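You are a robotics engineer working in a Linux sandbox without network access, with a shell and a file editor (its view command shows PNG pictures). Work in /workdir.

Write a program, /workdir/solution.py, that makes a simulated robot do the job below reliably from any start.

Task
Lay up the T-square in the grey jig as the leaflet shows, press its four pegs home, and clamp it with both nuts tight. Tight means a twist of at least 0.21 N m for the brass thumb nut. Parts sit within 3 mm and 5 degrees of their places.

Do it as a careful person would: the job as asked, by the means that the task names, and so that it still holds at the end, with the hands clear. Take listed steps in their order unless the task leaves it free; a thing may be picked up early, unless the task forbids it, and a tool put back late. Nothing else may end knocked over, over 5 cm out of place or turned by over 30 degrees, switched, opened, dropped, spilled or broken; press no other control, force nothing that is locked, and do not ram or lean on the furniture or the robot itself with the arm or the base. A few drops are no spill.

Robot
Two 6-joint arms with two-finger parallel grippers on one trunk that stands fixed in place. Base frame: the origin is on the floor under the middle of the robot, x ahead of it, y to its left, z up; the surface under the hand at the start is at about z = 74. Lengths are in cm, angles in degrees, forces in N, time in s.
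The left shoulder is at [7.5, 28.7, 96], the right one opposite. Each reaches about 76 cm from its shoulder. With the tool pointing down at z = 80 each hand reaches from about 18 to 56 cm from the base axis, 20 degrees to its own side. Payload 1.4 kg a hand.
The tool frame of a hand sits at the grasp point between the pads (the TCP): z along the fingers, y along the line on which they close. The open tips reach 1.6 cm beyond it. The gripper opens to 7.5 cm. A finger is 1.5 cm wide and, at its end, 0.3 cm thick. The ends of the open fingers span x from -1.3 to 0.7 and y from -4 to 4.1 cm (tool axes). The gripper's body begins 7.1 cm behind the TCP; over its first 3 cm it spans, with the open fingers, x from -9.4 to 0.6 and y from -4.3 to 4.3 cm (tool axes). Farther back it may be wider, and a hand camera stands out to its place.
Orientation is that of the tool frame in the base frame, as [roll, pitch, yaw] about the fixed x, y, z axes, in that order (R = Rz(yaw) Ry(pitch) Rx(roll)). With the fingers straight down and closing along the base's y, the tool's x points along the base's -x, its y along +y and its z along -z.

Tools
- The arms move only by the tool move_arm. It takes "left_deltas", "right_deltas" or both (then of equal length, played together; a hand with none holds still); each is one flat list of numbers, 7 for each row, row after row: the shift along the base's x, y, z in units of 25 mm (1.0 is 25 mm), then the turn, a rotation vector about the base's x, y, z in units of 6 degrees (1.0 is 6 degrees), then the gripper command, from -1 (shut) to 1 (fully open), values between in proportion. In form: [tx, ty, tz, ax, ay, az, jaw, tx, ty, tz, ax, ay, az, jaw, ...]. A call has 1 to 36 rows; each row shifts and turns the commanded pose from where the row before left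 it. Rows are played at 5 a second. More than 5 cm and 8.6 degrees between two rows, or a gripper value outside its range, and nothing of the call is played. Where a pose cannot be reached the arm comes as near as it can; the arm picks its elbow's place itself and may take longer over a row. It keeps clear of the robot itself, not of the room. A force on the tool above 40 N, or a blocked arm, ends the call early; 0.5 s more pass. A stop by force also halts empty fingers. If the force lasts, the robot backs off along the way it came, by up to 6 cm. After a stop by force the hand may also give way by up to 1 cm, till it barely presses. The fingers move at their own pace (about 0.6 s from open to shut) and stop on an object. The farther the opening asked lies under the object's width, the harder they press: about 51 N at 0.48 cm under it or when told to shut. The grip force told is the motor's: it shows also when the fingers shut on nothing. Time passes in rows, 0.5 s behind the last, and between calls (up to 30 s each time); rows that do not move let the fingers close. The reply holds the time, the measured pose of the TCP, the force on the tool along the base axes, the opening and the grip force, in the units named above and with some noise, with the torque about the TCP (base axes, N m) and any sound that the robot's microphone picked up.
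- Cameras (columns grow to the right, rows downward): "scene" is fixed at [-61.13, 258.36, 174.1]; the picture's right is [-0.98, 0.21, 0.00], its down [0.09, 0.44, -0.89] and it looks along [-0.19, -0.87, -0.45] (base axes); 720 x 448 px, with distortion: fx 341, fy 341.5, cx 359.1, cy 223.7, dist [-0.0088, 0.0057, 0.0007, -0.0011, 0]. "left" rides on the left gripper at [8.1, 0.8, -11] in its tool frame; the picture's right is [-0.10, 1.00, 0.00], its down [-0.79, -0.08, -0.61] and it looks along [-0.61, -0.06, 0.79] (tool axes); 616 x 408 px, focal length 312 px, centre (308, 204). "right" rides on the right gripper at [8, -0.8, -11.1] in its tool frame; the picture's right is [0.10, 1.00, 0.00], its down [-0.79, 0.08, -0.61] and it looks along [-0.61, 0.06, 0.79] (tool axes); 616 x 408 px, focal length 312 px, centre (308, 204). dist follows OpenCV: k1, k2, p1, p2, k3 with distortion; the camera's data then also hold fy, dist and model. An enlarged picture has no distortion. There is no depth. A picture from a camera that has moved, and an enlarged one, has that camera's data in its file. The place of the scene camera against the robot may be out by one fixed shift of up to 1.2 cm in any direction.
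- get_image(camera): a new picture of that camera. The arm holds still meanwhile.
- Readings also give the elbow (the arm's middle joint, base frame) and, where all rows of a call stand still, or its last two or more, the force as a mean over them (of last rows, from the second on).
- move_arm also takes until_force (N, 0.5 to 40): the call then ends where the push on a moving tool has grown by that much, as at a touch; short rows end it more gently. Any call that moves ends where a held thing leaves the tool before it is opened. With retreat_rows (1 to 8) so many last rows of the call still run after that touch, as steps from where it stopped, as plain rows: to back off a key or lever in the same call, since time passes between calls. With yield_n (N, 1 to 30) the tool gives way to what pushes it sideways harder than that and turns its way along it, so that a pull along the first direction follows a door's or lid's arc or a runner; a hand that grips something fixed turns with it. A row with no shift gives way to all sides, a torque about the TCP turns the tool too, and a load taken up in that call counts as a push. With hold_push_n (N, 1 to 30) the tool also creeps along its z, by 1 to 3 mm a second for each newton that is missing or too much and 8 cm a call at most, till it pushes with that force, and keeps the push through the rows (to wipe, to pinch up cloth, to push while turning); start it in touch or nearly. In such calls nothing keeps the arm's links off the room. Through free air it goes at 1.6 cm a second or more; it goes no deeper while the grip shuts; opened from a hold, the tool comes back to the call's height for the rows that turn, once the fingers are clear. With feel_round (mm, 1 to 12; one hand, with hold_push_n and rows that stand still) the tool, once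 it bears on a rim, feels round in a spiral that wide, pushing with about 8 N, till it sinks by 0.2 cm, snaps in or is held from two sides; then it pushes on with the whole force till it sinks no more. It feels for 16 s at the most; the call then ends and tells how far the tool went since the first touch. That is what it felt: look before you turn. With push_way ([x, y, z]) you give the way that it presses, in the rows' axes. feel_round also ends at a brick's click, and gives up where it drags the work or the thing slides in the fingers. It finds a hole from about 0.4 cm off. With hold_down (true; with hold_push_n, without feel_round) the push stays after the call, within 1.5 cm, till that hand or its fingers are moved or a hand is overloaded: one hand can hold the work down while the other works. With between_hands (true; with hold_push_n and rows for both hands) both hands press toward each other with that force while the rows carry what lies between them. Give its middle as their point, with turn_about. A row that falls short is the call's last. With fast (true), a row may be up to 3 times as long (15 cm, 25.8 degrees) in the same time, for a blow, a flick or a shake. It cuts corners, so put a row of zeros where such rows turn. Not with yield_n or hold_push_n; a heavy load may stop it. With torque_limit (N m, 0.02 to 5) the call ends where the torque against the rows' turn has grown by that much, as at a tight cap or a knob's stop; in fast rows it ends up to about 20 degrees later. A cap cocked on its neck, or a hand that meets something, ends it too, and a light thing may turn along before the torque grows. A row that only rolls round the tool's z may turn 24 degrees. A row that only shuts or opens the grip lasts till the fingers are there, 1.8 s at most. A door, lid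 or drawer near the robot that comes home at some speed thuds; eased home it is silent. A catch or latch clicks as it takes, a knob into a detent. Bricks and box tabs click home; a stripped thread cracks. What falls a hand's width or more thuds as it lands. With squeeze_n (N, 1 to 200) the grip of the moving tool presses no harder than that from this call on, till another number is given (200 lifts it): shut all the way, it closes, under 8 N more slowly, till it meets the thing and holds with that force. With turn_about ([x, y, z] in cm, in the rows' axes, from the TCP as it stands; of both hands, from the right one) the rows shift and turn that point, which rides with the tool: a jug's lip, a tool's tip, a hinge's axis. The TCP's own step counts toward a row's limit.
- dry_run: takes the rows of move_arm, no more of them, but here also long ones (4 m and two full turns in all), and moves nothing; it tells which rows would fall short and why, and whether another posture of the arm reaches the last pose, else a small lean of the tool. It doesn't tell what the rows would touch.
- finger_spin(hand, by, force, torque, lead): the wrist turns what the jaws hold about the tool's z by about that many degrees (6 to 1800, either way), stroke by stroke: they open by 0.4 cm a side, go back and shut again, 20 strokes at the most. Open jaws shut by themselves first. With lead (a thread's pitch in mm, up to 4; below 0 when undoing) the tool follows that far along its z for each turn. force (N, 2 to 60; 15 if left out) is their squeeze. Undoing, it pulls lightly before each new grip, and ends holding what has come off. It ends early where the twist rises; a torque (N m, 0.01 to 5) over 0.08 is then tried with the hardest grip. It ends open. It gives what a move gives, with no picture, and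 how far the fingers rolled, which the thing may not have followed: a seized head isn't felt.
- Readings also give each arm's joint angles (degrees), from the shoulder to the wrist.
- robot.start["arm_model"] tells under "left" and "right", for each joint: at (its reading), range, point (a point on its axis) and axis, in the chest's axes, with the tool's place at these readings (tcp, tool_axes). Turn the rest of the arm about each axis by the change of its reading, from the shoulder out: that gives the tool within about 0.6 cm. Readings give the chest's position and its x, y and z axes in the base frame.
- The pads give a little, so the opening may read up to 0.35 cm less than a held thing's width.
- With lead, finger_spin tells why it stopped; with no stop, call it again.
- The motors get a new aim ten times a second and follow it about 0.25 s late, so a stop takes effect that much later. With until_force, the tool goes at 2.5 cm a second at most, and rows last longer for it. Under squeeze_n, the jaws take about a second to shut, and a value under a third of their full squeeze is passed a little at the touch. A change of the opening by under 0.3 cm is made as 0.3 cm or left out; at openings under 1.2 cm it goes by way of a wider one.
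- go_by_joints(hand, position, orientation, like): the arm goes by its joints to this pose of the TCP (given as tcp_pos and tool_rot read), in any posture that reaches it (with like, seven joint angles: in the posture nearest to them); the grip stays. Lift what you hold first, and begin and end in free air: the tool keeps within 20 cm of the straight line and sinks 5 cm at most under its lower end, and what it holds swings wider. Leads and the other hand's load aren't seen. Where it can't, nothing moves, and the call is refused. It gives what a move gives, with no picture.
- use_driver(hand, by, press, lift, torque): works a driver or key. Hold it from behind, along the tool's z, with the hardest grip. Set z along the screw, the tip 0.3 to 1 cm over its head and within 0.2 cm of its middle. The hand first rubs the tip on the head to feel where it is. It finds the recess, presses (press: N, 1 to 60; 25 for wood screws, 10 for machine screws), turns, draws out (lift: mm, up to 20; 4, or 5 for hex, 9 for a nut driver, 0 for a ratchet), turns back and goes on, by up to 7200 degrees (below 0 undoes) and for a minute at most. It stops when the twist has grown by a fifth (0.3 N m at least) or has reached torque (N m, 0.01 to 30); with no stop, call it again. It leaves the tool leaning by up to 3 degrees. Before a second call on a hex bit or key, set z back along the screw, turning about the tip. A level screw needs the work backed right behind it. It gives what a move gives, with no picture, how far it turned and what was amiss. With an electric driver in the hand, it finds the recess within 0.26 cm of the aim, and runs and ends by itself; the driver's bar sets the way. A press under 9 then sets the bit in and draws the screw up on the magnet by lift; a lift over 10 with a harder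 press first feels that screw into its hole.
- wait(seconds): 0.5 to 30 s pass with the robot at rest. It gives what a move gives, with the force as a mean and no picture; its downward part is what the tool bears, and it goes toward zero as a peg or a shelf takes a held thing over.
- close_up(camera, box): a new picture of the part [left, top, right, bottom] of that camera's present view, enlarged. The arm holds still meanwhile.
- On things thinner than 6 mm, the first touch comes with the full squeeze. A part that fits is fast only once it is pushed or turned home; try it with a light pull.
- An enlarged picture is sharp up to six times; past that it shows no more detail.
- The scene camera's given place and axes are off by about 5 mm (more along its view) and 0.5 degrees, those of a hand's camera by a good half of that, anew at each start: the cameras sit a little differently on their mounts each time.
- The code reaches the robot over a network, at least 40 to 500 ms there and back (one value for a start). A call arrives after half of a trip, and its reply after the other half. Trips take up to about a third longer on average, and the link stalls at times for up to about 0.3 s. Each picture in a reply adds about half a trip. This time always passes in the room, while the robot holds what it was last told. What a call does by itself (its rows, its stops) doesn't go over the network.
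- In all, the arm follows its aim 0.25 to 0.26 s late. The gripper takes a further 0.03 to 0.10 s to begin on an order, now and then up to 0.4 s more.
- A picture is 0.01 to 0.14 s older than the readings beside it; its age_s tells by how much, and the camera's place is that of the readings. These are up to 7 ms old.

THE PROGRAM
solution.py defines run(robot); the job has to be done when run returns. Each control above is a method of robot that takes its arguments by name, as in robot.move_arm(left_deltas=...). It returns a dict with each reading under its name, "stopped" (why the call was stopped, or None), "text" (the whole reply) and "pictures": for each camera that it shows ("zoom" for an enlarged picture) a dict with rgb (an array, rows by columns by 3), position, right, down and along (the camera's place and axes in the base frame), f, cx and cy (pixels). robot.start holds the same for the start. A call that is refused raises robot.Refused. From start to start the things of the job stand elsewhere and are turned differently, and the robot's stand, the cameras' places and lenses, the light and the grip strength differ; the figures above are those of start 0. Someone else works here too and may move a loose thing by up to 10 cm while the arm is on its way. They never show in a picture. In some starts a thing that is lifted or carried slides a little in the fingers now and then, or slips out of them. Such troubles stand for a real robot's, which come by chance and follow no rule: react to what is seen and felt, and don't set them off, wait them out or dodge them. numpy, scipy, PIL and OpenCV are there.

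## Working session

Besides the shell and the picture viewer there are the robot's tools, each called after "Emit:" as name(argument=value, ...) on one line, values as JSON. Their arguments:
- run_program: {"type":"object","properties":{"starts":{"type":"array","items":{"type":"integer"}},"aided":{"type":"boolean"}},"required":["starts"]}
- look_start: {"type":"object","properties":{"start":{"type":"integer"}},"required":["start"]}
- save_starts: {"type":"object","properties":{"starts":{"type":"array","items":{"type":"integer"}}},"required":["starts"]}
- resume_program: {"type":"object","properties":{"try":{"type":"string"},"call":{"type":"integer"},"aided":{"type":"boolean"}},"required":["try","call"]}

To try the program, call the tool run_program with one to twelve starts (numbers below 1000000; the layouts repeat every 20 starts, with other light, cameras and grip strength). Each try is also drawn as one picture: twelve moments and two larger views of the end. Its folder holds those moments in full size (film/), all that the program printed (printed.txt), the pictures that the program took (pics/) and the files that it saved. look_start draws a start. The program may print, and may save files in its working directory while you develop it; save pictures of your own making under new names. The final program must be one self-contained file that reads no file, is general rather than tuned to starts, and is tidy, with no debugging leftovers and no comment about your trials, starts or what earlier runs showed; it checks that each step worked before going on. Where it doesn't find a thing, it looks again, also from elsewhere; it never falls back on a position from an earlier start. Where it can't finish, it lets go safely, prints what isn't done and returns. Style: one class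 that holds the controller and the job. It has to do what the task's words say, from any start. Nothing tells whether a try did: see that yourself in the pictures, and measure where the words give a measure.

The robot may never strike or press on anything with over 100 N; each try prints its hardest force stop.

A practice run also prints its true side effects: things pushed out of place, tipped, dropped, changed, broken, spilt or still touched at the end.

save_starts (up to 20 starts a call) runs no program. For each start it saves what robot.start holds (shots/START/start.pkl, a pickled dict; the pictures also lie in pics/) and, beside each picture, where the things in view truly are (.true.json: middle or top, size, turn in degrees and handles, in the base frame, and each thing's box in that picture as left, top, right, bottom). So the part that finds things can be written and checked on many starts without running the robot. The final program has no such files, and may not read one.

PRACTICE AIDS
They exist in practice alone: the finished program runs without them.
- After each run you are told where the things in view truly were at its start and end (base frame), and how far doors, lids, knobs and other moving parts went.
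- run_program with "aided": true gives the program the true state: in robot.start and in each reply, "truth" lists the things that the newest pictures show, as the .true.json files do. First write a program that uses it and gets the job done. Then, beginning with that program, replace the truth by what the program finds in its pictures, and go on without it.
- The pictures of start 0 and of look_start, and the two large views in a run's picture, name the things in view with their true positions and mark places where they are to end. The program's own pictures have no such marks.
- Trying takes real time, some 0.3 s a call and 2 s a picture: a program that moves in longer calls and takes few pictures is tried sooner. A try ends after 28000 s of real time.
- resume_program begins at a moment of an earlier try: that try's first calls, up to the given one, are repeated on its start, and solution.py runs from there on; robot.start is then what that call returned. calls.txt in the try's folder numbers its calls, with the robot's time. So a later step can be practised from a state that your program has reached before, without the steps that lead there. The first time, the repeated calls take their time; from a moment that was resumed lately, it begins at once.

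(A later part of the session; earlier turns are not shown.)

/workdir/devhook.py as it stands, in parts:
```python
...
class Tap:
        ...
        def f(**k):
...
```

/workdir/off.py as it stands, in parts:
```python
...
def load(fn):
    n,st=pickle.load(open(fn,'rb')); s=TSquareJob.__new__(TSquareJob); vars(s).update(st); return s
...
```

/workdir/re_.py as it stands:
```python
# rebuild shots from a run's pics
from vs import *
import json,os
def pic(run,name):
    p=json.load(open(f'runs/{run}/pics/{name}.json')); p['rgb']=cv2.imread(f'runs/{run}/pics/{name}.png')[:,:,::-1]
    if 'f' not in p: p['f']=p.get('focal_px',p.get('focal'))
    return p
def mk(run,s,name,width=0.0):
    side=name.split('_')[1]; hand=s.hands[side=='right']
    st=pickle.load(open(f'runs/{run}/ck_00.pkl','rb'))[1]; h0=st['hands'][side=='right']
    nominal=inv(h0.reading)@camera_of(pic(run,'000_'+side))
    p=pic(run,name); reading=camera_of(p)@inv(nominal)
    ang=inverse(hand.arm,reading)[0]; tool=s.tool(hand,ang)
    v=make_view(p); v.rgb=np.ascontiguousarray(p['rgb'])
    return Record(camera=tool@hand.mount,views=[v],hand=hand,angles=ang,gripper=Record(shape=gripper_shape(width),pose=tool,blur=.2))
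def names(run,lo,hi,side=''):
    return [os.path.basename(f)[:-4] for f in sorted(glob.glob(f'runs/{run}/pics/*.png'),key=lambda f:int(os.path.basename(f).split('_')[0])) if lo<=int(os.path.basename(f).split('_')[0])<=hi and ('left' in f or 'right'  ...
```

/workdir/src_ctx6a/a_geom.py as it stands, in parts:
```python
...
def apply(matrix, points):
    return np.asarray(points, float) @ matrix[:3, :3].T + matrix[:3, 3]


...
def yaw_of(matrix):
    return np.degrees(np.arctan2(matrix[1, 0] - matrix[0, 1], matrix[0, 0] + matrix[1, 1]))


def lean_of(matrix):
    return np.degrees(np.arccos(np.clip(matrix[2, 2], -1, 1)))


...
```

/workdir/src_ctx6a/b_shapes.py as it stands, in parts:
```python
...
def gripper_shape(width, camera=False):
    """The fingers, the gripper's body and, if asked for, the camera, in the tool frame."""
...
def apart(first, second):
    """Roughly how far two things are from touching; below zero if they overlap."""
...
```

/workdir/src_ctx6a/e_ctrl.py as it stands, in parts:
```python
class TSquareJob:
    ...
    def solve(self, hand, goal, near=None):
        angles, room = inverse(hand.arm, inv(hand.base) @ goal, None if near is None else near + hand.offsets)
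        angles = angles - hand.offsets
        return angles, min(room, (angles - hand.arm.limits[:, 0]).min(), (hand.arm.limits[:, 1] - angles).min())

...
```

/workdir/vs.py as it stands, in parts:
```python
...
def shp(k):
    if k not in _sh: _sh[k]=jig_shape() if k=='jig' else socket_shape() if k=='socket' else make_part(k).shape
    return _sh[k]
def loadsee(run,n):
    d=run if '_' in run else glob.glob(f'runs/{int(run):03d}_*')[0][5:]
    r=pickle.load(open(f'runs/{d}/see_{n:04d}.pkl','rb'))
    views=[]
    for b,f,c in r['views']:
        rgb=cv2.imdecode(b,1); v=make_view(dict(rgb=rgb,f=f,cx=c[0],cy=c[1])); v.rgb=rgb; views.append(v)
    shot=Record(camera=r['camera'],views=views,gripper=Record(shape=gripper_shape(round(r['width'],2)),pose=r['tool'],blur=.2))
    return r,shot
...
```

```bash
cd /workdir && cat > t24.py <<'E'
from re_ import *
import re
for run,n in (('050_start29',207),('050_start24',232),('050_start25',162),('050_start31',148),('050_start29',160),('050_start20',230)):
    fs=sorted(f for f in glob.glob(f'runs/{run}/see_*.pkl') if int(f[-8:-4])<=n); k=int(fs[-1][-8:-4])
    r,shot=loadsee(run,k); f=r['fits'][-1]
    scene=[Record(kind=kk,shape=shp(kk),pose=p) for kk,p in f['scene']]; stem=[t for t in scene if t.kind=='stem'][0]
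    tool=r['tool']; g=Record(shape=gripper_shape(5.6,True),pose=tool)
    s=load(f'runs/{run}/ck_03.pkl'); h=s.hands[1]
    print(run,k,'stem',(f['move']@stem.pose)[:3,3],round(yaw_of(stem.pose)),'tip',apply(inv(f['move']@stem.pose)@tool,[.66,0,1.6]),'tilt',round(180-lean_of(tool)),s.solve(h,tool)[0])
    print('    ',sorted((round(float(apart(g,t)),2),t.kind) for t in scene)[:4])
E
python t24.py; grep -B8 -A1 "MISHAP 208" runs/050_start29/log.txt | cut -c1-140;  grep -B5 "MISHAP 162" runs/050_start25/log.txt | cut -c1-140; grep -B5 "MISHAP 148" runs/050_start31/log.txt | cut -c1-140; grep -B8 "MISHAP 303" runs/050_start22/log.txt | cut -c1-140; grep -B8 -A3 "MISHAP 382" runs/050_start29/log.txt | cut -c1-140; grep -B6 "MISHAP" runs/050_start26/log.txt | cut -c1-140; grep -h "search" runs/050_start22/log.txt | head -9 | cut -c1-200
```

```text
050_start29 206 stem [65.96 -6.34 75.05] 77 tip [-13.69   2.75   1.71] tilt 37 [  5.53  80.25  21.12  67.76  52.19 -67.1 ]
     [(0.55, 'stem'), (1.1, 'jig'), (2.75, 'filler'), (2.95, 'socket')]
050_start24 231 stem [65.92 -7.8  74.99] 78 tip [-12.97   3.34   1.65] tilt 39 [  5.71  79.75  22.86  68.65  53.88 -72.57]
     [(0.49, 'stem'), (0.51, 'jig'), (2.1, 'peg'), (2.45, 'peg')]
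050_start25 151 stem [65.61 -5.8  74.49] 78 tip [-14.7    1.88   0.81] tilt 41 [  2.6   81.07  23.9   64.37  47.08 -70.9 ]
     [(-0.25, 'stem'), (0.96, 'peg'), (1.38, 'jig'), (2.0, 'peg')]
050_start31 137 stem [65.4  -4.89 74.87] 79 tip [-13.6    2.37   0.84] tilt 40 [  5.63  84.05  17.    68.96  53.51 -69.5 ]
     [(-0.25, 'stem'), (1.18, 'jig'), (1.68, 'peg'), (1.96, 'peg')]
050_start29 149 stem [65.62 -6.33 74.82] 79 tip [-14.62   2.28   0.82] tilt 41 [  3.21  81.85  21.89  66.85  48.19 -71.38]
     [(-0.18, 'stem'), (1.17, 'jig'), (1.23, 'peg'), (2.04, 'peg')]
050_start20 225 stem [46.04 -7.22 78.82] 84 tip [10.47  3.29  3.86] tilt 10 [41.72 67.07 31.35 71.65 95.2  19.21]
     [(2.6, 'jig'), (3.33, 'stem'), (3.82, 'dark cheek'), (5.76, 'bar')]
   see [202] r stem 0.81/2 [ 0.3  -0.46 -0.37 -0.34  0.85  0.04]
   see [202] r stem 0.81/2 [-0.31  0.15  0.35 -0.06 -0.31  0.64]
  seek stem [64.53 -5.9  75.46] 73.1 -> [65.07 -6.05 75.37] 77.1 0.2
  rake calls 193-202 23s
  grip stem 0.28 right [-13.     0.     0.05] 38 at [65.07 -6.05 75.37] 77
  grip stem 0.28 right [-13.     0.     0.05] 38 at [65.07 -6.05 75.37] 77
   see [206] r stem 0.92/2 [-0.09 -0.93 -0.32 -0.33  0.47  0.53]
   [stop] 207 stopped in row 5 (right hand): the force on the tool passed its limit at 43 N (the readings are from after the stop); the comm
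!! MISHAP 208 RuntimeError('a move ended early: stopped in row 5 (right hand): the force on the tool passed its limit at 43 N (the readings 
   search stem [(0.6, [65.2, -6.4, 74.9], -104)]
  rake calls 135-144 21s
  grip stem 0.33 right [-13.     0.     0.05] 38 at [64.45 -7.06 75.35] 78
  grip stem 0.33 right [-13.     0.     0.05] 38 at [64.45 -7.06 75.35] 78
   see [148] r stem 0.92/2 [-0.28 -0.91 -0.23 -0.07 -0.12  0.17]
   see [151] r stem 0.82/2 [ 1.75  0.02 -0.63  0.3   0.49  0.26]
!! MISHAP 162 RuntimeError('the stem is not between the fingers') ['lay_stem', 'lay', 'fetch', 'g', 'pick', 'grasp']
  rake calls 121-130 26s
  grip stem 0.29 right [-13.     0.     0.05] 38 at [64.35 -5.23 75.44] 79
  grip stem 0.29 right [-13.     0.     0.05] 38 at [64.35 -5.23 75.44] 79
   see [134] r stem 0.92/2 [-0.06 -0.66 -0.12 -0.12 -0.22  0.28]
   see [137] r stem 0.92/2 [ 0.6  -0.3  -0.45  0.22  0.29  0.59]
!! MISHAP 148 RuntimeError('the stem is not between the fingers') ['lay_stem', 'lay', 'fetch', 'g', 'pick', 'grasp']
   see [292] r jig 0.67/6 [-0.02  0.03 -0.    0.01 -0.04  0.04]
   see [292] r stem 0.68/6 [ 0.41 -0.06 -0.57 -0.06  2.09 -1.02]
   see [298] r jig 0.65/6 [ 0.05 -0.06  0.03  0.   -0.04 -0.08]
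   see [298] r stem 0.75/4 [-0.87 -0.13  0.65 -0.23  0.65 -0.08]
  line_up calls 266-298 39s 1.6044042171802588
   see [303] r jig 0.61/6 [-0.14  0.05 -0.18 -0.16  0.23  0.14]
   see [303] r stem 0.75/2 [-0.78 -0.21  0.33 -0.93 -1.77  0.18]
  off_seat stem [2.01 0.89] [ 1.98 -0.21  0.95  1.57 -1.77  0.58]
!! MISHAP 303 RuntimeError('the stem does not lie flat in its place') ['lay_stem', 'lay', 'insert']
   see [372] r stem 0.86/2 [ 0.62  0.11  0.01 -0.01  0.    0.32]
  off_seat stem [0.63 0.01] [ 0.62  0.11  0.01 -0.01  0.    0.32]
   see [377] r jig 0.74/2 [-0.07 -0.02 -0.03 -0.11  0.04  0.09]
   see [377] r stem 0.83/2 [ 0.63  0.08 -0.   -0.   -0.    0.26]
  off_seat stem [ 0.64 -0.  ] [ 0.63  0.08 -0.   -0.   -0.    0.26]
   see [382] r jig 0.71/6 [ 0.21 -0.12  0.09 -0.04 -0.   -0.38]
   see [382] r stem 0.84/2 [ 0.71  0.09 -0.01  0.   -0.01  0.34]
  off_seat stem [ 0.71 -0.01] [ 0.71  0.09 -0.01  0.   -0.01  0.34]
!! MISHAP 382 RuntimeError('the stem is not in its place') ['lay_stem', 'lay']
   search stem [(0.35, [71.4, 11.7, 74.9], -96)]
   search stem [(0.38, [69.1, 11.1, 75.8], -91)]
   see [387] r stem 0.50/6 [-1.72  1.89  0.39  0.09 -0.11  0.05]
   see [281] r jig 0.79/2 [ 0.   -0.08 -0.08 -0.01  0.08 -0.1 ]
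   see [281] r filler 0.78/2 [-0.    0.    0.    0.05  0.01 -0.07]
  line_up calls 270-281 13s 1.213481640227235
   see [286] r jig 0.80/2 [-0.16  0.05 -0.21 -0.03  0.36  0.12]
   see [286] r filler 0.78/2 [ 0.03 -0.   -0.03  0.27 -0.15 -0.06]
  off_seat filler [0.07 0.34] [ 0.05 -0.02  0.32 -0.9  -0.23 -0.47]
!! MISHAP 286 RuntimeError('the filler does not lie flat in its place') ['lay_filler', 'lay', 'insert']
   search stem [(0.62, [60.6, 29.5, 75.8], -178)]
   search bar [(0.8, [58.6, 13.6, 75.8], 178)]
   search dark cheek [(0.92, [56.1, 21.6, 75.8], 177), (0.56, [52.6, 21.7, 75.8], 177)]
   search stem [(0.66, [70.9, -9.8, 75.8], 87)]
   search bar [(0.83, [58.5, 13.6, 75.8], 178)]
   search dark cheek [(0.96, [55.9, 29.4, 75.8], 179), (0.87, [55.8, 21.4, 75.8], 177)]
   search filler [(0.77, [66.6, -32.1, 75.8], 0), (0.68, [66.1, -40.1, 75.8], 0)]
   search nut [(1.0, [48.4, -31.4, 74.9], 0), (0.87, [48.3, -39.6, 74.9], 0)]
   search pegs [(1.45, [56.8, -34.8, 74.9]), (1.42, [56.6, -39.2, 74.9]), (1.38, [57.0, -30.2, 74.9]), (1.14, [56.6, -43.6, 74.9])]
```

```bash
cd /workdir; ls; wc -l src/*.py; cat src/a_geom.py src/b_shapes.py
```

```text
__pycache__
cal.pkl
common.py
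dev.py
devhook.py
ed.py
exp.py
exp_full.py
exp_nut.py
fing.pkl
jigfit.pkl
kin.py
last.py
lg.sh
lib0.py
lib1.py
meas.py
meas2.py
meas3.py
mk.sh
off.py
pics
plot.py
re_.py
runs
sets.pkl
shots
show.py
solution.py
src
src_ctx5
src_ctx6a
start0
t1.py
t10.py
t11.py
t12.py
t13.py
t14.py
t15.py
t16.py
t2.py
t20.py
t21.py
t22.py
t23.py
t24.py
t3.py
t4.py
t5.py
t6.py
t7.py
t8.py
t9.py
v
vis.py
vs.py
   96 src/a_geom.py
  179 src/b_shapes.py
  280 src/c_vision.py
   85 src/d_arm.py
  199 src/e_ctrl.py
   70 src/f_survey.py
  352 src/g_move.py
  385 src/h_job.py
 1646 total
"""Lays up the T-square in its jig, presses the four pegs home and clamps it with both nuts.

Lengths are in cm and angles in degrees, except inside twists (radians). A pose is a 4 x 4 matrix.
"""
import contextlib
import functools
import itertools
from types import SimpleNamespace as Record

import cv2
import numpy as np
from numpy.linalg import inv, norm
from scipy import fft
from scipy.optimize import least_squares
from scipy.spatial import ConvexHull
from scipy.spatial.transform import Rotation

X, Y, Z = np.eye(3)


# ---------------------------------------------------------------- poses

def pose(place=(0, 0, 0), axes=np.eye(3)):
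    matrix = np.eye(4)
    matrix[:3, :3], matrix[:3, 3] = axes, place
    return matrix


def twist(vector):
    """The pose made of a shift and a rotation vector."""
    return pose(vector[:3], cv2.Rodrigues(np.array(vector[3:], float))[0])


def untwist(matrix):
    return np.r_[matrix[:3, 3], Rotation.from_matrix(matrix[:3, :3]).as_rotvec()]


def shift(x=0.0, y=0.0, z=0.0):
    return pose((x, y, z))


def turn(axis, degrees):
    return twist(np.r_[0, 0, 0, axis * np.radians(degrees)])


def flat(x, y, z, yaw=0.0):
    return shift(x, y, z) @ turn(Z, yaw)


def pointing(place, heading, tilt):
    """A tool at this place, its fingers raised from straight down by tilt toward heading."""
    return flat(*place, heading) @ turn(Y, 180 - tilt)


def tipped(place, heading, tilt):
    """As pointing, but with the lowest corner of the finger tips at this place."""
    return pointing(place, heading, tilt) @ shift(-0.66, 0, -1.6)


def levelled(matrix):
    return flat(*matrix[:3, 3], yaw_of(matrix))


def apply(matrix, points):
    return np.asarray(points, float) @ matrix[:3, :3].T + matrix[:3, 3]


def gap(goal, start):
    """The shift and the rotation vector, in base axes, that lead from one pose to another."""
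    return np.r_[goal[:3, 3] - start[:3, 3], untwist(goal @ inv(start))[3:]]


def yaw_of(matrix):
    return np.degrees(np.arctan2(matrix[1, 0] - matrix[0, 1], matrix[0, 0] + matrix[1, 1]))


def lean_of(matrix):
    return np.degrees(np.arccos(np.clip(matrix[2, 2], -1, 1)))


def wrap(degrees, period=360):
    return (degrees + period / 2) % period - period / 2


def unit(vectors):
    return vectors / (norm(vectors, axis=-1, keepdims=True) + 1e-12)


def grid(*axes):
    return np.stack(np.meshgrid(*axes, indexing="ij"), -1).reshape(-1, len(axes))


def span(reach, step):
    count = int(round(reach / step))
    return np.arange(-count, count + 1) * step


# ---------------------------------------------------------------- shapes
# A shape is a set of convex solids, which hide what lies behind them, and of edge points. An edge
# point is a row: place, direction, the normals of its two faces, and a radius. A radius above
# zero marks the outline of a round rod, which depends on where it is seen from.

def solid(corners):
    corners = np.array(corners, float).reshape(-1, 3)
    planes = np.unique(ConvexHull(corners).equations.round(6), axis=0)
    return Record(solids=[(corners, planes)], edges=np.zeros((0, 13)))


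def join(*shapes):
    return Record(solids=[one for shape in shapes for one in shape.solids],
                  edges=np.vstack([shape.edges for shape in shapes]))


def line(start, end, face_a, face_b, step):
    start, end = np.array(start, float), np.array(end, float)
    count = int(round(norm(end - start) / step))
    rows = [np.r_[start + (end - start) * (i + 0.5) / count, unit(end - start), face_a, face_b, 0]
            for i in range(count)]
    return Record(solids=[], edges=np.array(rows).reshape(-1, 13))


def prism(rings, step, uprights=True):
    """A convex solid through level rings of corners, lowest first, each counter-clockwise."""
    rings = np.array(rings, float)
    ahead = np.roll(rings, -1, 1)
    sides = unit(np.cross((ahead - rings)[:-1], np.diff(rings, axis=0)))
    faces = [[-Z] * rings.shape[1], *sides, [Z] * rings.shape[1]]
    parts = [solid(rings)]
    for k, i in np.ndindex(rings.shape[:2]):
        parts.append(line(rings[k, i], ahead[k, i], faces[k][i], faces[k + 1][i], step))
        if uprights and k < len(sides):
            parts.append(line(rings[k, i], rings[k + 1, i], sides[k, i - 1], sides[k, i], step))
    return join(*parts)


def block(xs, ys, zs, step, bevel=0.0):
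    (x0, x1), (y0, y1) = sorted(xs), sorted(ys)
    levels = [(zs[0], 0), (zs[1] - 1.5 * bevel, 0)] + [(zs[1], bevel)] * (bevel > 0)
    return prism([[(x0 + b, y0 + b, z), (x1 - b, y0 + b, z), (x1 - b, y1 - b, z), (x0 + b, y1 - b, z)]
                  for z, b in levels], step)


def ring(x, y, z, radius, count):
    angles = np.arange(count) * 2 * np.pi / count
    return np.c_[x + radius * np.cos(angles), y + radius * np.sin(angles), np.full(count, z)]


def rim(x, y, z, radius, count=14, face=Z):
    """A level circle, such as the mouth of a hole."""
    along = np.cross(Z, ring(0, 0, 0, 1, count))
    faces = np.tile(np.r_[face, face, 0], (count, 1))
    return Record(solids=[], edges=np.c_[ring(x, y, z, radius, count), along, faces])


def rod(x, y, zs, radius, step):
    """An upright round rod."""
    rows = [np.r_[x, y, z, side * Z, np.zeros(6), radius]
            for z in np.arange(zs[0] + step / 2, zs[1], step) for side in (1, -1)]
    body = solid([ring(x, y, z, 0.98 * radius, 12) for z in zs])
    return Record(solids=body.solids, edges=np.array(rows))


def cone(zs, radii):
    """A short round taper, with its two rims."""
    return prism([ring(0, 0, z, radius, 14) for z, radius in zip(zs, radii)], 0.13, uprights=False)


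def strip(length, width, height, holes, radius):
    """A drilled strip of wood along x, with its origin in the middle of its underside."""
    body = block((-length / 2, length / 2), (-width / 2, width / 2), (0, height), 0.3)
    return join(body, *[rim(x, y, height, r) for (x, y), r in zip(holes, np.resize(radius, len(holes)))])


# The jig's origin is under the middle of its plate; x runs along the head, y from tail to head.
PLATE, BED, FENCE, STACK = 1.8, 2.6, 4.4, 4.65
HEAD, TAIL, STUD, STUD_TOP = 11.5, -12.0, 9.8, 7.1
BORES = (-4.75, -1.05, 1.05, 4.75)
TABLE, BOARD, BATTEN = 74.0, 0.9, 0.9
PEG_HOME, NUT_START, NUT_HOME, PITCH = 2.85, 6.55, 5.85, 0.125


def jig_shape():
    up = (PLATE, FENCE)
    parts = [block((-11.4, 11.4), (-16, 16), (0, PLATE), 0.8),
             block((-7.64, 7.64), (HEAD - 1.5, HEAD + 1.5), (PLATE, BED), 0.5),
             block((-0.9, 0.9), (HEAD + 1.94, HEAD + 2.74), up, 0.3, 0.15),
             block((-1.9, 1.9), (TAIL - 1.5, TAIL + 1.5), (PLATE, 3.55), 0.4)]
    for a in (1, -1):
        parts += [block((a * 7.64, a * 8.44), (HEAD - 2.74, HEAD + 2.74), up, 0.3, 0.15),
                  block((a * 6.2, a * 7.64), (HEAD + 1.94, HEAD + 2.74), up, 0.3, 0.15),
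                  block((a * 6.2, a * 7.64), (HEAD - 1.94, HEAD - 2.74), up, 0.3, 0.15),
                  block((a * 1.94, a * 2.74), (TAIL - 1.5, TAIL + 1.5), up, 0.3, 0.15),
                  rod(a * STUD, HEAD, (PLATE, STUD_TOP - 0.15), 0.39, 0.25),
                  rim(a * STUD, HEAD, STUD_TOP, 0.3, 10)]
    return join(*parts)


def make_part(kind):
    """A loose part: its shape, size, holes, and the turn after which it looks the same."""
    bores = [(x, 0) for x in BORES]
    size, holes, period = {
        "dark cheek": ((15.2, 3.8, 0.95), bores, 180), "red cheek": ((15.2, 3.8, 0.6), bores, 180),
        "stem": ((28, 3.8, 0.5), [(12.1, 1.05), (12.1, -1.05)], 360), "filler": ((5.7, 3.8, 0.5), [(0, 0)], 180),
        "bar": ((22.4, 3, 1.2), bores + [(-STUD, 0), (STUD, 0)], 180),
        "peg": ((0.8, 0.8, 2.9), [], 15), "nut": ((2.9, 2.9, 1.5), [(0, 0)], 30)}[kind]
    if kind == "peg":
        shape = join(rod(0, 0, (0.25, 2.65), 0.403, 0.1), cone((0, 0.25), (0.28, 0.4)), cone((2.65, 2.9), (0.4, 0.28)))
        shape.edges = shape.edges[(shape.edges[:, 12] > 0) | (np.abs(shape.edges[:, 2] - 1.45) > 1.3)]
    elif kind == "nut":
        head = [apply(turn(Z, 15), ring(0, 0, z, 1.5, 12)) for z in (0.5, 1.5)]
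        shape = join(prism(head, 0.26, uprights=False), rim(0, 0, 1.5, 0.425), rod(0, 0, (0, 0.5), 0.8, 0.17))
    else:
        shape = strip(*size, holes, [0.555] * 4 + [0.46] * 2 if kind == "bar" else 0.415)
    if kind == "stem":
        shape = join(shape, *[line((-14, y, 0.5), (14, y, 0.5), Z, Z, 0.3) for y in (-1.65, 1.65)])
    return Record(kind=kind, shape=shape, size=size, holes=holes, period=period,
                  pose=None, seat=None, home=None, lost=False, turned=0.0)


def socket_shape():
    """The little block that a peg stands in."""
    return join(block((-0.95, 0.95), (-0.95, 0.95), (0, 1), 0.15), rim(0, 0, 1, 0.44))


def finger_edges(width):
    """The finger edges that a hand's own camera sees, in the tool frame."""
    parts = []
    for a in (1, -1):
        y = a * width / 2
        for start, end, step in [((0.47, y, 1.6), (-0.46, y, 1.6), 0.12),
                                 ((-0.75, y, 1.4), (-3.03, y + a * 0.07, -1.4), 0.18),
                                 ((0.68, y + a * 0.337, 1.3), (0.885, y + a * 0.615, -1.09), 0.2),
                                 ((0.92, y + a * 0.696, -1.52), (1.132, y + a * 1.564, -4), 0.11),
                                 ((0.656, y + a * 0.03, 1.6), (0.656, y + a * 0.13, 1.6), 0.05)]:
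            parts.append(line(start, end, X, X, step))
    return join(*parts)


@functools.lru_cache(64)
def gripper_shape(width, camera=False):
    """The fingers, the gripper's body and, if asked for, the camera, in the tool frame."""
    parts = [block((-9.4, 0.6), (-4.6, 4.6), (-12, -7.1), 3)]
    if camera:
        housing = [(-13, 0.6, 8.6), (-11.3, 0.6, 10), (-9.1, 8.2, 8.3)]
        parts.append(prism([[(back, -2.2, z), (front, -2.2, z), (front, 2.2, z), (back, 2.2, z)] for z, back, front in housing], 1))
    cuts = [(-6, -6.9, 1.3, 2.5), (-4, -5.2, 1.15, 1.6), (-1.4, -3.05, 0.92, 0.65), (1.6, -0.6, 0.66, 0.3)]
    for a in (1, -1):
        rings = []
        for z, back, front, thick in cuts:
            low, high = sorted((a * width / 2, a * (width / 2 + thick)))
            rings.append([(back, low, z), (front, low, z), (front, high, z), (back, high, z)])
        parts += [prism(rings[:3], 1), prism(rings[2:], 0.4)]
    return join(*parts)


def apart(first, second):
    """Roughly how far two things are from touching; below zero if they overlap."""
    def reach(one, other):
        points = np.vstack([one.shape.edges[:, :3]] + [corners for corners, _ in one.shape.solids])
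        points = apply(inv(other.pose) @ one.pose, points)
        return min((points @ planes[:, :3].T + planes[:, 3]).max(1).min() for _, planes in other.shape.solids)

    boxes = [apply(one.pose, np.vstack([corners for corners, _ in one.shape.solids])) for one in (first, second)]
    rough = max((boxes[0].min(0) - boxes[1].max(0)).max(), (boxes[1].min(0) - boxes[0].max(0)).max())
    return rough if rough > 2 else min(reach(first, second), reach(second, first))


def placed(thing, where):
    return Record(**{**vars(thing), "pose": where})


def box_of(part, grow=0.0):
    """The corners of the box round a part."""
    length, width, height = part.size
    return apply(part.pose, grid((-length / 2 - grow, length / 2 + grow), (-width / 2 - grow, width / 2 + grow), (0, height)))
```

```bash
cd /workdir; cat src/c_vision.py
```

```text
# ---------------------------------------------------------------- seeing
# A thing is a record with a shape and a pose. A shot is a record with a camera's pose and its
# views: the whole picture first, then any enlarged parts of it.

def make_view(picture):
    """A picture as brightness and two colour contrasts, all logarithmic, with its lens."""
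    red, green, blue = np.log(picture["rgb"].astype(np.float32) + 25).transpose(2, 0, 1)
    colour = cv2.GaussianBlur(np.dstack([1.5 * (red - blue), 0.9 * (red + blue - 2 * green)]), (0, 0), 0.8)
    return Record(image=np.dstack([(red + green + blue) / 3, colour]), focal=picture["f"],
                  centre=np.array([picture["cx"], picture["cy"]]))


def camera_of(picture):
    axes = np.array([picture["right"], picture["down"], picture["along"]]).T
    return pose(picture["position"], Rotation.from_matrix(axes).as_matrix())


def pixels(view, points):
    return view.centre + view.focal * points[..., :2] / np.maximum(points[..., 2:], 0.5)


def in_frame(view, where, margin=4):
    return ((where > margin) & (where < np.array(view.image.shape[1::-1]) - 1 - margin)).all(-1)


def sample(image, where):
    flat_list = where.reshape(-1, 2).astype(np.float32)
    padded = np.pad(flat_list, ((0, -len(flat_list) % 1024), (0, 0))).reshape(-1, 1024, 2)
    values = cv2.remap(image, padded, None, cv2.INTER_LINEAR)
    return values.reshape(-1, *image.shape[2:])[:len(flat_list)].reshape(where.shape[:-1] + image.shape[2:])


def hidden(thing, eye, points, grow=-0.02):
    """Which points lie behind or in the thing, grown by so much, as seen from eye."""
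    local = apply(inv(thing.pose), np.vstack([eye, points]))
    covered = np.zeros(len(points), bool)
    for _, planes in thing.shape.solids:
        heights = local @ planes[:, :3].T + planes[:, 3] - grow
        a, b = heights[0], heights[1:]
        crossing = a / np.where(np.abs(a - b) < 1e-9, 1e-9, a - b)
        enters = np.where((a > 0) & (b <= 0), crossing, 0).max(1)
        leaves = np.where((a <= 0) & (b > 0), crossing, 1).min(1)
        covered |= (enters < leaves) & ~((a > 0) & (b > 0)).any(1)
    return covered


def outline(thing, eye, others=()):
    """The places and directions of the thing's edge points that can be seen from eye."""
    rows, axes = thing.shape.edges, thing.pose[:3, :3]
    points, along = apply(thing.pose, rows[:, :3]), rows[:, 3:6] @ axes.T
    back = unit(eye - points)
    facing = np.maximum((back @ axes * rows[:, 6:9]).sum(1), (back @ axes * rows[:, 9:12]).sum(1))
    points = points + unit(np.cross(along, back)) * rows[:, 12:]
    seen = (facing > 0.08) | (rows[:, 12] > 0)
    seen[seen] = ~hidden(thing, eye, points[seen])
    for other in others:
        if other is not thing and seen.any():
            seen[seen] = ~hidden(other, eye, points[seen], getattr(other, "blur", -0.02))
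    return points[seen], along[seen]


def find_edges(view, where, along, reach):
    """How far across each expected edge the likeliest real one lies (pixels), and how sure that is."""
    across = along[:, ::-1] * (-1, 1)
    steps = span(np.ceil(2.5 * reach + 3), 0.5)
    spots = where[:, None] + steps[:, None] * across[:, None]
    shade = sum(sample(view.image, spots + k * along[:, None]) for k in (-1.5, 0, 1.5)) / 3
    slope = norm(shade[:, 5:-3] + shade[:, 6:-2] + shade[:, 7:-1] / 2
                 - shade[:, 3:-5] - shade[:, 2:-6] - shade[:, 1:-7] / 2, axis=2) / 2.5
    left, middle, right, steps = slope[:, :-2], slope[:, 1:-1], slope[:, 2:], steps[5:-5]
    sure = ((middle >= left) & (middle > right)) * middle ** 2 / (middle ** 2 + 0.08 ** 2)
    sure = sure * np.exp(-0.5 * (steps / reach) ** 2)
    best = np.arange(len(where)), (sure * np.sqrt(middle)).argmax(1)
    between = np.clip(0.5 * (left - right) / np.minimum(left - 2 * middle + right, -1e-9), -0.5, 0.5)
    return steps[best[1]] + 0.5 * between[best], sure[best]


def align(shots, things, others, pivot, spread, reaches, start=np.eye(4)):
    """The move of the things, as one body, that lays their edges on those in the shots.

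    The move is expected to be within spread (three shifts, three turns) in the pivot's frame.
    reaches gives each round's search distance in pixels. Returns the move, the share of edge
    points that were met, and the move's covariance in the pivot's frame.
    """
    prior = np.diag(1 / np.r_[spread[:3], np.radians(spread[3:])] ** 2)
    seen = []
    for shot in shots:
        eye = apply(inv(start), shot.camera[:3, 3])
        screens = [placed(other, inv(start) @ other.pose) for other in others if not any(other is thing for thing in things)]
        points, along = map(np.vstack, zip(*[outline(thing, eye, screens + list(things)) for thing in things]))
        seen.append((shot, apply(inv(pivot), points), along @ pivot[:3, :3]))
    move = inv(pivot) @ start @ pivot
    for reach in reaches:
        normal, pull, met = prior.copy(), -prior @ untwist(move), [np.zeros(5)]
        for shot, points, along in seen:
            to_camera = inv(shot.camera) @ pivot @ move
            ahead, tangent = apply(to_camera, points), along @ to_camera[:3, :3].T
            left_over = ahead[:, 2] > 2
            for view in shot.views[::-1]:
                where = pixels(view, ahead)
                use = left_over & in_frame(view, where)
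                left_over = left_over & ~use
                if not use.any():
                    continue
                ray, depth = ahead[use, :2] / ahead[use, 2:], ahead[use, 2:]
                way = unit(tangent[use, :2] - ray * tangent[use, 2:])
                miss, sure = find_edges(view, where[use], way, reach * (view.focal / shot.views[0].focal) ** 0.5)
                across = way[:, ::-1] * (-1, 1)
                rate = view.focal / depth * np.c_[across, -(across * ray).sum(1)] @ to_camera[:3, :3]
                rate = np.c_[rate, np.cross(points[use], rate)]
                normal += rate.T @ (rate * sure[:, None]) / 4
                pull += rate.T @ (sure * miss) / 4
                met.append(sure)
        move = move @ twist(np.linalg.solve(normal, pull))
    return pivot @ move @ inv(pivot), np.concatenate(met).mean(), inv(normal)


def cover(shot, view, things):
    """The part of the view that these things fill, as a mask."""
    mask = np.zeros(view.image.shape[:2], np.uint8)
    for thing in things:
        for corners, _ in thing.shape.solids:
            ahead = apply(inv(shot.camera) @ thing.pose, corners)
            if ahead[:, 2].max() > 2:
                cv2.fillConvexPoly(mask, cv2.convexHull(pixels(view, ahead).round().astype(np.int32)), 1)
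    return cv2.dilate(mask, np.ones((7, 7), np.uint8)) > 0


def edge_field(view, masked, blur):
    """Edge strength times the cosine and sine of twice the edge's angle, for each pixel."""
    image = cv2.GaussianBlur(view.image, (0, 0), 0.7)
    dx, dy = cv2.Sobel(image, cv2.CV_32F, 1, 0) / 4, cv2.Sobel(image, cv2.CV_32F, 0, 1) / 4
    xx, xy, yy = (dx * dx).sum(2), (dx * dy).sum(2), (dy * dy).sum(2)
    field = np.dstack([yy - xx, -2 * xy]) / (xx + yy + 0.15 ** 2)[..., None] * ~masked[..., None]
    return cv2.GaussianBlur(field.astype(np.float32), (0, 0), blur)


def scan(shot, view, field, points, along, shifts):
    """How well edge points agree with an edge field after each of these shifts."""
    axes = shot.camera[:3, :3]
    ahead = (apply(inv(shot.camera), points)[:, None] + shifts @ axes).astype(np.float32)
    tangent = (along @ axes).astype(np.float32)[:, None]
    ray = ahead[..., :2] / np.maximum(ahead[..., 2:], 0.5)
    u, v = (tangent[..., :2] - ray * tangent[..., 2:]).transpose(2, 0, 1)
    found = sample(field, view.centre.astype(np.float32) + np.float32(view.focal) * ray)
    return ((found[..., 0] * (u * u - v * v) + found[..., 1] * 2 * u * v) / (u * u + v * v + 1e-6)).mean(0)


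def thin(points, along, count):
    keep = np.unique(np.linspace(0, len(points) - 1, count).astype(int)) if len(points) else []
    return points[keep], along[keep]


def jig_by_colour(shot, screens, floor):
    """Rough poses of the jig, from its blue fences and grey plate among the warm wood."""
    view = shot.views[0]
    warmth, free = view.image[..., 1], ~cover(shot, view, screens)
    grey = np.median(np.append(warmth[free & (warmth < 0.35)], 0))
    blue = (1 + np.tanh((grey - 0.3 - warmth) / 0.08)) * free
    cool = np.tanh((grey + 0.3 - warmth) / 0.15) * free
    fences = [grid((-8.04, 8.04), HEAD + span(2.4, 0.8), (3.2, 4.2)), grid((-6.8, 6.8), HEAD + span(2.3, 2.3)[::2], (3.2, 4.2)),
              grid((-0.5, 0.5), [HEAD + 2.3], (3.2, 4.2)), grid((-2.34, 2.34), TAIL + span(1, 1), (3.2, 4.2))]
    border = [grid((-10.6, 10.6), span(15, 3), [PLATE]), grid(span(9, 3), (-15.2, 15.2), [PLATE])]
    around = [grid((-13, 13), span(15, 3), [PLATE]), grid(span(9, 3), (-17.6, 17.6), [PLATE]),
              grid(span(4, 1), [HEAD], [BED]), grid(span(1, 1), [TAIL], [3.55])]
    tests = [(blue, np.vstack(fences)), (cool, np.vstack(border)), (-cool, np.vstack(around))]

    def scores(tests, poses, blur):
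        to_camera = inv(shot.camera) @ poses
        return sum(sample(cv2.GaussianBlur(image.astype(np.float32), (0, 0), blur), pixels(
            view, points @ to_camera[:, :3, :3].transpose(0, 2, 1) + to_camera[:, None, :3, 3])).mean(1)
            for image, points in tests)

    def stack(places, turns):
        poses = np.tile(np.eye(4), (len(places), 1, 1))
        poses[:, :3, 3], poses[:, :3, :3] = places, Rotation.from_rotvec(turns).as_matrix()
        return poses

    tries = grid(np.arange(34, 76, 1.5), span(36, 1.5), [floor], [0], [0], np.radians(np.arange(0, 360, 10)))
    wide = [(cv2.dilate(blue, np.ones((13, 13))), tests[0][1])] + tests[1:]
    marks = np.concatenate([scores(wide, stack(part[:, :3], part[:, 3:]), 5) for part in np.array_split(tries, 10)])
    rough, random = [], np.random.default_rng(0)
    for _ in range(3):
        best = tries[marks.argmax()]
        marks[(norm(tries[:, :2] - best[:2], axis=1) < 5) & (np.cos(tries[:, 5] - best[5]) > 0.9)] = -9
        base, mean, scatter = twist(best), np.zeros(6), np.diag([1.5, 1.5, 1.5, 0.06, 0.06, 0.1]) ** 2
        for blur in np.geomspace(6, 1.5, 14):
            draws = random.multivariate_normal(mean, 1.5 * scatter, 400)
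            merit = scores(tests, base @ stack(draws[:, :3], draws[:, 3:]), blur) - 0.02 * norm(draws[:, 2:5] / (2, 0.08, 0.08), axis=1) ** 2
            elite = draws[np.argsort(merit)[-60:]]
            mean, scatter = elite.mean(0), np.cov(elite.T)
        rough.append(base @ twist(mean))
    return rough



def from_above(shots, screens, plane, xs, ys):
    """The edges (as complex numbers) and the dark spots on a plane, merged from all shots."""
    points = apply(plane, grid(xs, ys, [0])).reshape(len(xs), len(ys), 3).transpose(1, 0, 2)
    edges, spots, weights = 0, 0, 1e-3
    for shot in shots:
        view, ahead = shot.views[0], apply(inv(shot.camera), points)
        where = pixels(view, ahead)
        taken = sample(cover(shot, view, [shot.gripper] + screens).astype(np.float32), where) > 0
        free = in_frame(view, where) & (ahead[..., 2] > 2) & ~taken
        image = sample(cv2.GaussianBlur(view.image, (0, 0), 0.7), where)
        dip = cv2.GaussianBlur(image[..., 0], (0, 0), 4.5) - cv2.GaussianBlur(image[..., 0], (0, 0), 1.5)
        weight = free * (shot.camera[2, 3] - plane[2, 3]) / (ahead ** 2).sum(2)
        edges = edges + weight * (edge_field(Record(image=image), ~free, 1.2) @ (1, 1j))
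        spots, weights = spots + weight * np.tanh(dip / 0.3), weights + weight
    return edges / weights, cv2.dilate(spots / weights, np.ones((3, 3)))


def search(shots, screens, thing, plane, area, count):
    """The likeliest poses, each with its merit, of a thing that lies on an area of a plane."""
    cell, top = 0.15, thing.size[2]
    xs, ys = (np.arange(low, high, cell) for low, high in area)
    edges, spots = from_above(shots, screens, plane @ shift(z=top), xs, ys)
    size = [fft.next_fast_len(n) for n in edges.shape]
    edges, spots = fft.fft2(edges.astype(np.complex64), size), fft.fft2(spots.astype(np.complex64), size)
    rows = thing.shape.edges[np.abs(thing.shape.edges[:, 2] - top) < 0.01]
    rows = rows[(rows[:, 8] < 0.5) | (rows[:, 11] < 0.5)]
    across = np.abs(rows[:, 4]) > 0.7
    share = np.where(across, 0.35 / across.sum(), 0.65 / (~across).sum())
    best, best_yaw = np.full(size, -1.0), np.zeros(size)
    for yaw in np.arange(0, thing.period, np.degrees(0.5 / thing.size[0])):
        spin, stamps = np.exp(1j * np.radians(yaw)), np.zeros((2, *size), np.complex64)
        marks = [(rows[:, :2], share * (spin * (rows[:, 3:5] @ (1, 1j))) ** 2),
                 (np.reshape(thing.holes, (-1, 2)), 0.5 / max(len(thing.holes), 1))]
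        for stamp, (places, values) in zip(stamps, marks):
            places = spin * (places @ (1, 1j)) / cell
            np.add.at(stamp, (np.rint(places.imag).astype(int) % size[0], np.rint(places.real).astype(int) % size[1]), values)
        stamps = fft.fft2(stamps).conj()
        score = fft.ifft2(edges * stamps[0] + spots * stamps[1]).real
        best_yaw[score > best], best = yaw, np.maximum(score, best)
    best, found = best[:len(ys), :len(xs)], []
    for _ in range(count):
        i, j = np.unravel_index(best.argmax(), best.shape)
        found.append((best[i, j], plane @ flat(xs[j], ys[i], 0, best_yaw[i, j])))
        best[np.hypot(*np.meshgrid(xs - xs[j], ys - ys[i])) < 0.8 * thing.size[1]] = -1
    return found


def search_pegs(shots, screens, level, area, count):
    """The likeliest places of upright pegs: a warm stripe over the shaded face of a socket."""
    places = grid(*(np.arange(low, high, 0.2) for low, high in area), [level])
    total, weights = 0, 4e-4
    for shot in shots:
        view, back = shot.views[0], shot.camera[:3, 3] - places
        toward = unit(back * (1, 1, 0))
        image = np.dstack([cv2.GaussianBlur(view.image[..., :2], (0, 0), 0.8), ~cover(shot, view, [shot.gripper] + screens)])

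        def at(nearer, aside, up):
            spots = places + nearer * toward + aside * np.cross(Z, toward) + up * Z
            return sample(image, pixels(view, apply(inv(shot.camera), spots))).T

        face, peg = (at(1, -0.4, 0.5) + at(1, 0.4, 0.5)) / 2, (at(0, 0, 2.1) + at(0, 0, 2.6)) / 2
        around = [at(2.1, 0, 0), at(0.8, -2.1, 0.5), at(0.8, 2.1, 0.5), (at(0.3, -0.7, 1) + at(0.3, 0.7, 1)) / 2]
        beside = [at(0, -0.9, 2.4), at(0, 0.9, 2.4), at(0, 0, 4.4)]
        weight = np.min([face, peg, *around, *beside], axis=0)[2] * (apply(inv(shot.camera), places)[:, 2] > 2) / (back ** 2).sum(1)
        total = total + weight * (np.tanh((np.min(around, axis=0) - face)[0] / 0.25)
                                  + np.tanh((peg - np.max(beside, axis=0))[1] / 0.15))
        weights = weights + weight
    score, found = total / weights, []
    for _ in range(count):
        found.append((score.max(), pose(places[score.argmax()])))
        score[norm(places - places[score.argmax()], axis=1) < 2] = -2
    return found


def redness(shots, points):
    """How bright and warm these points are in the shots that show them."""
    values = []
    for shot in shots:
        view = shot.views[0]
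        where = pixels(view, apply(inv(shot.camera), points))
        seen = in_frame(view, where) & ~hidden(shot.gripper, shot.camera[:3, 3], points)
        values += list(sample(view.image, where)[seen] @ (1, 1, 1))
    return np.median(values)
```

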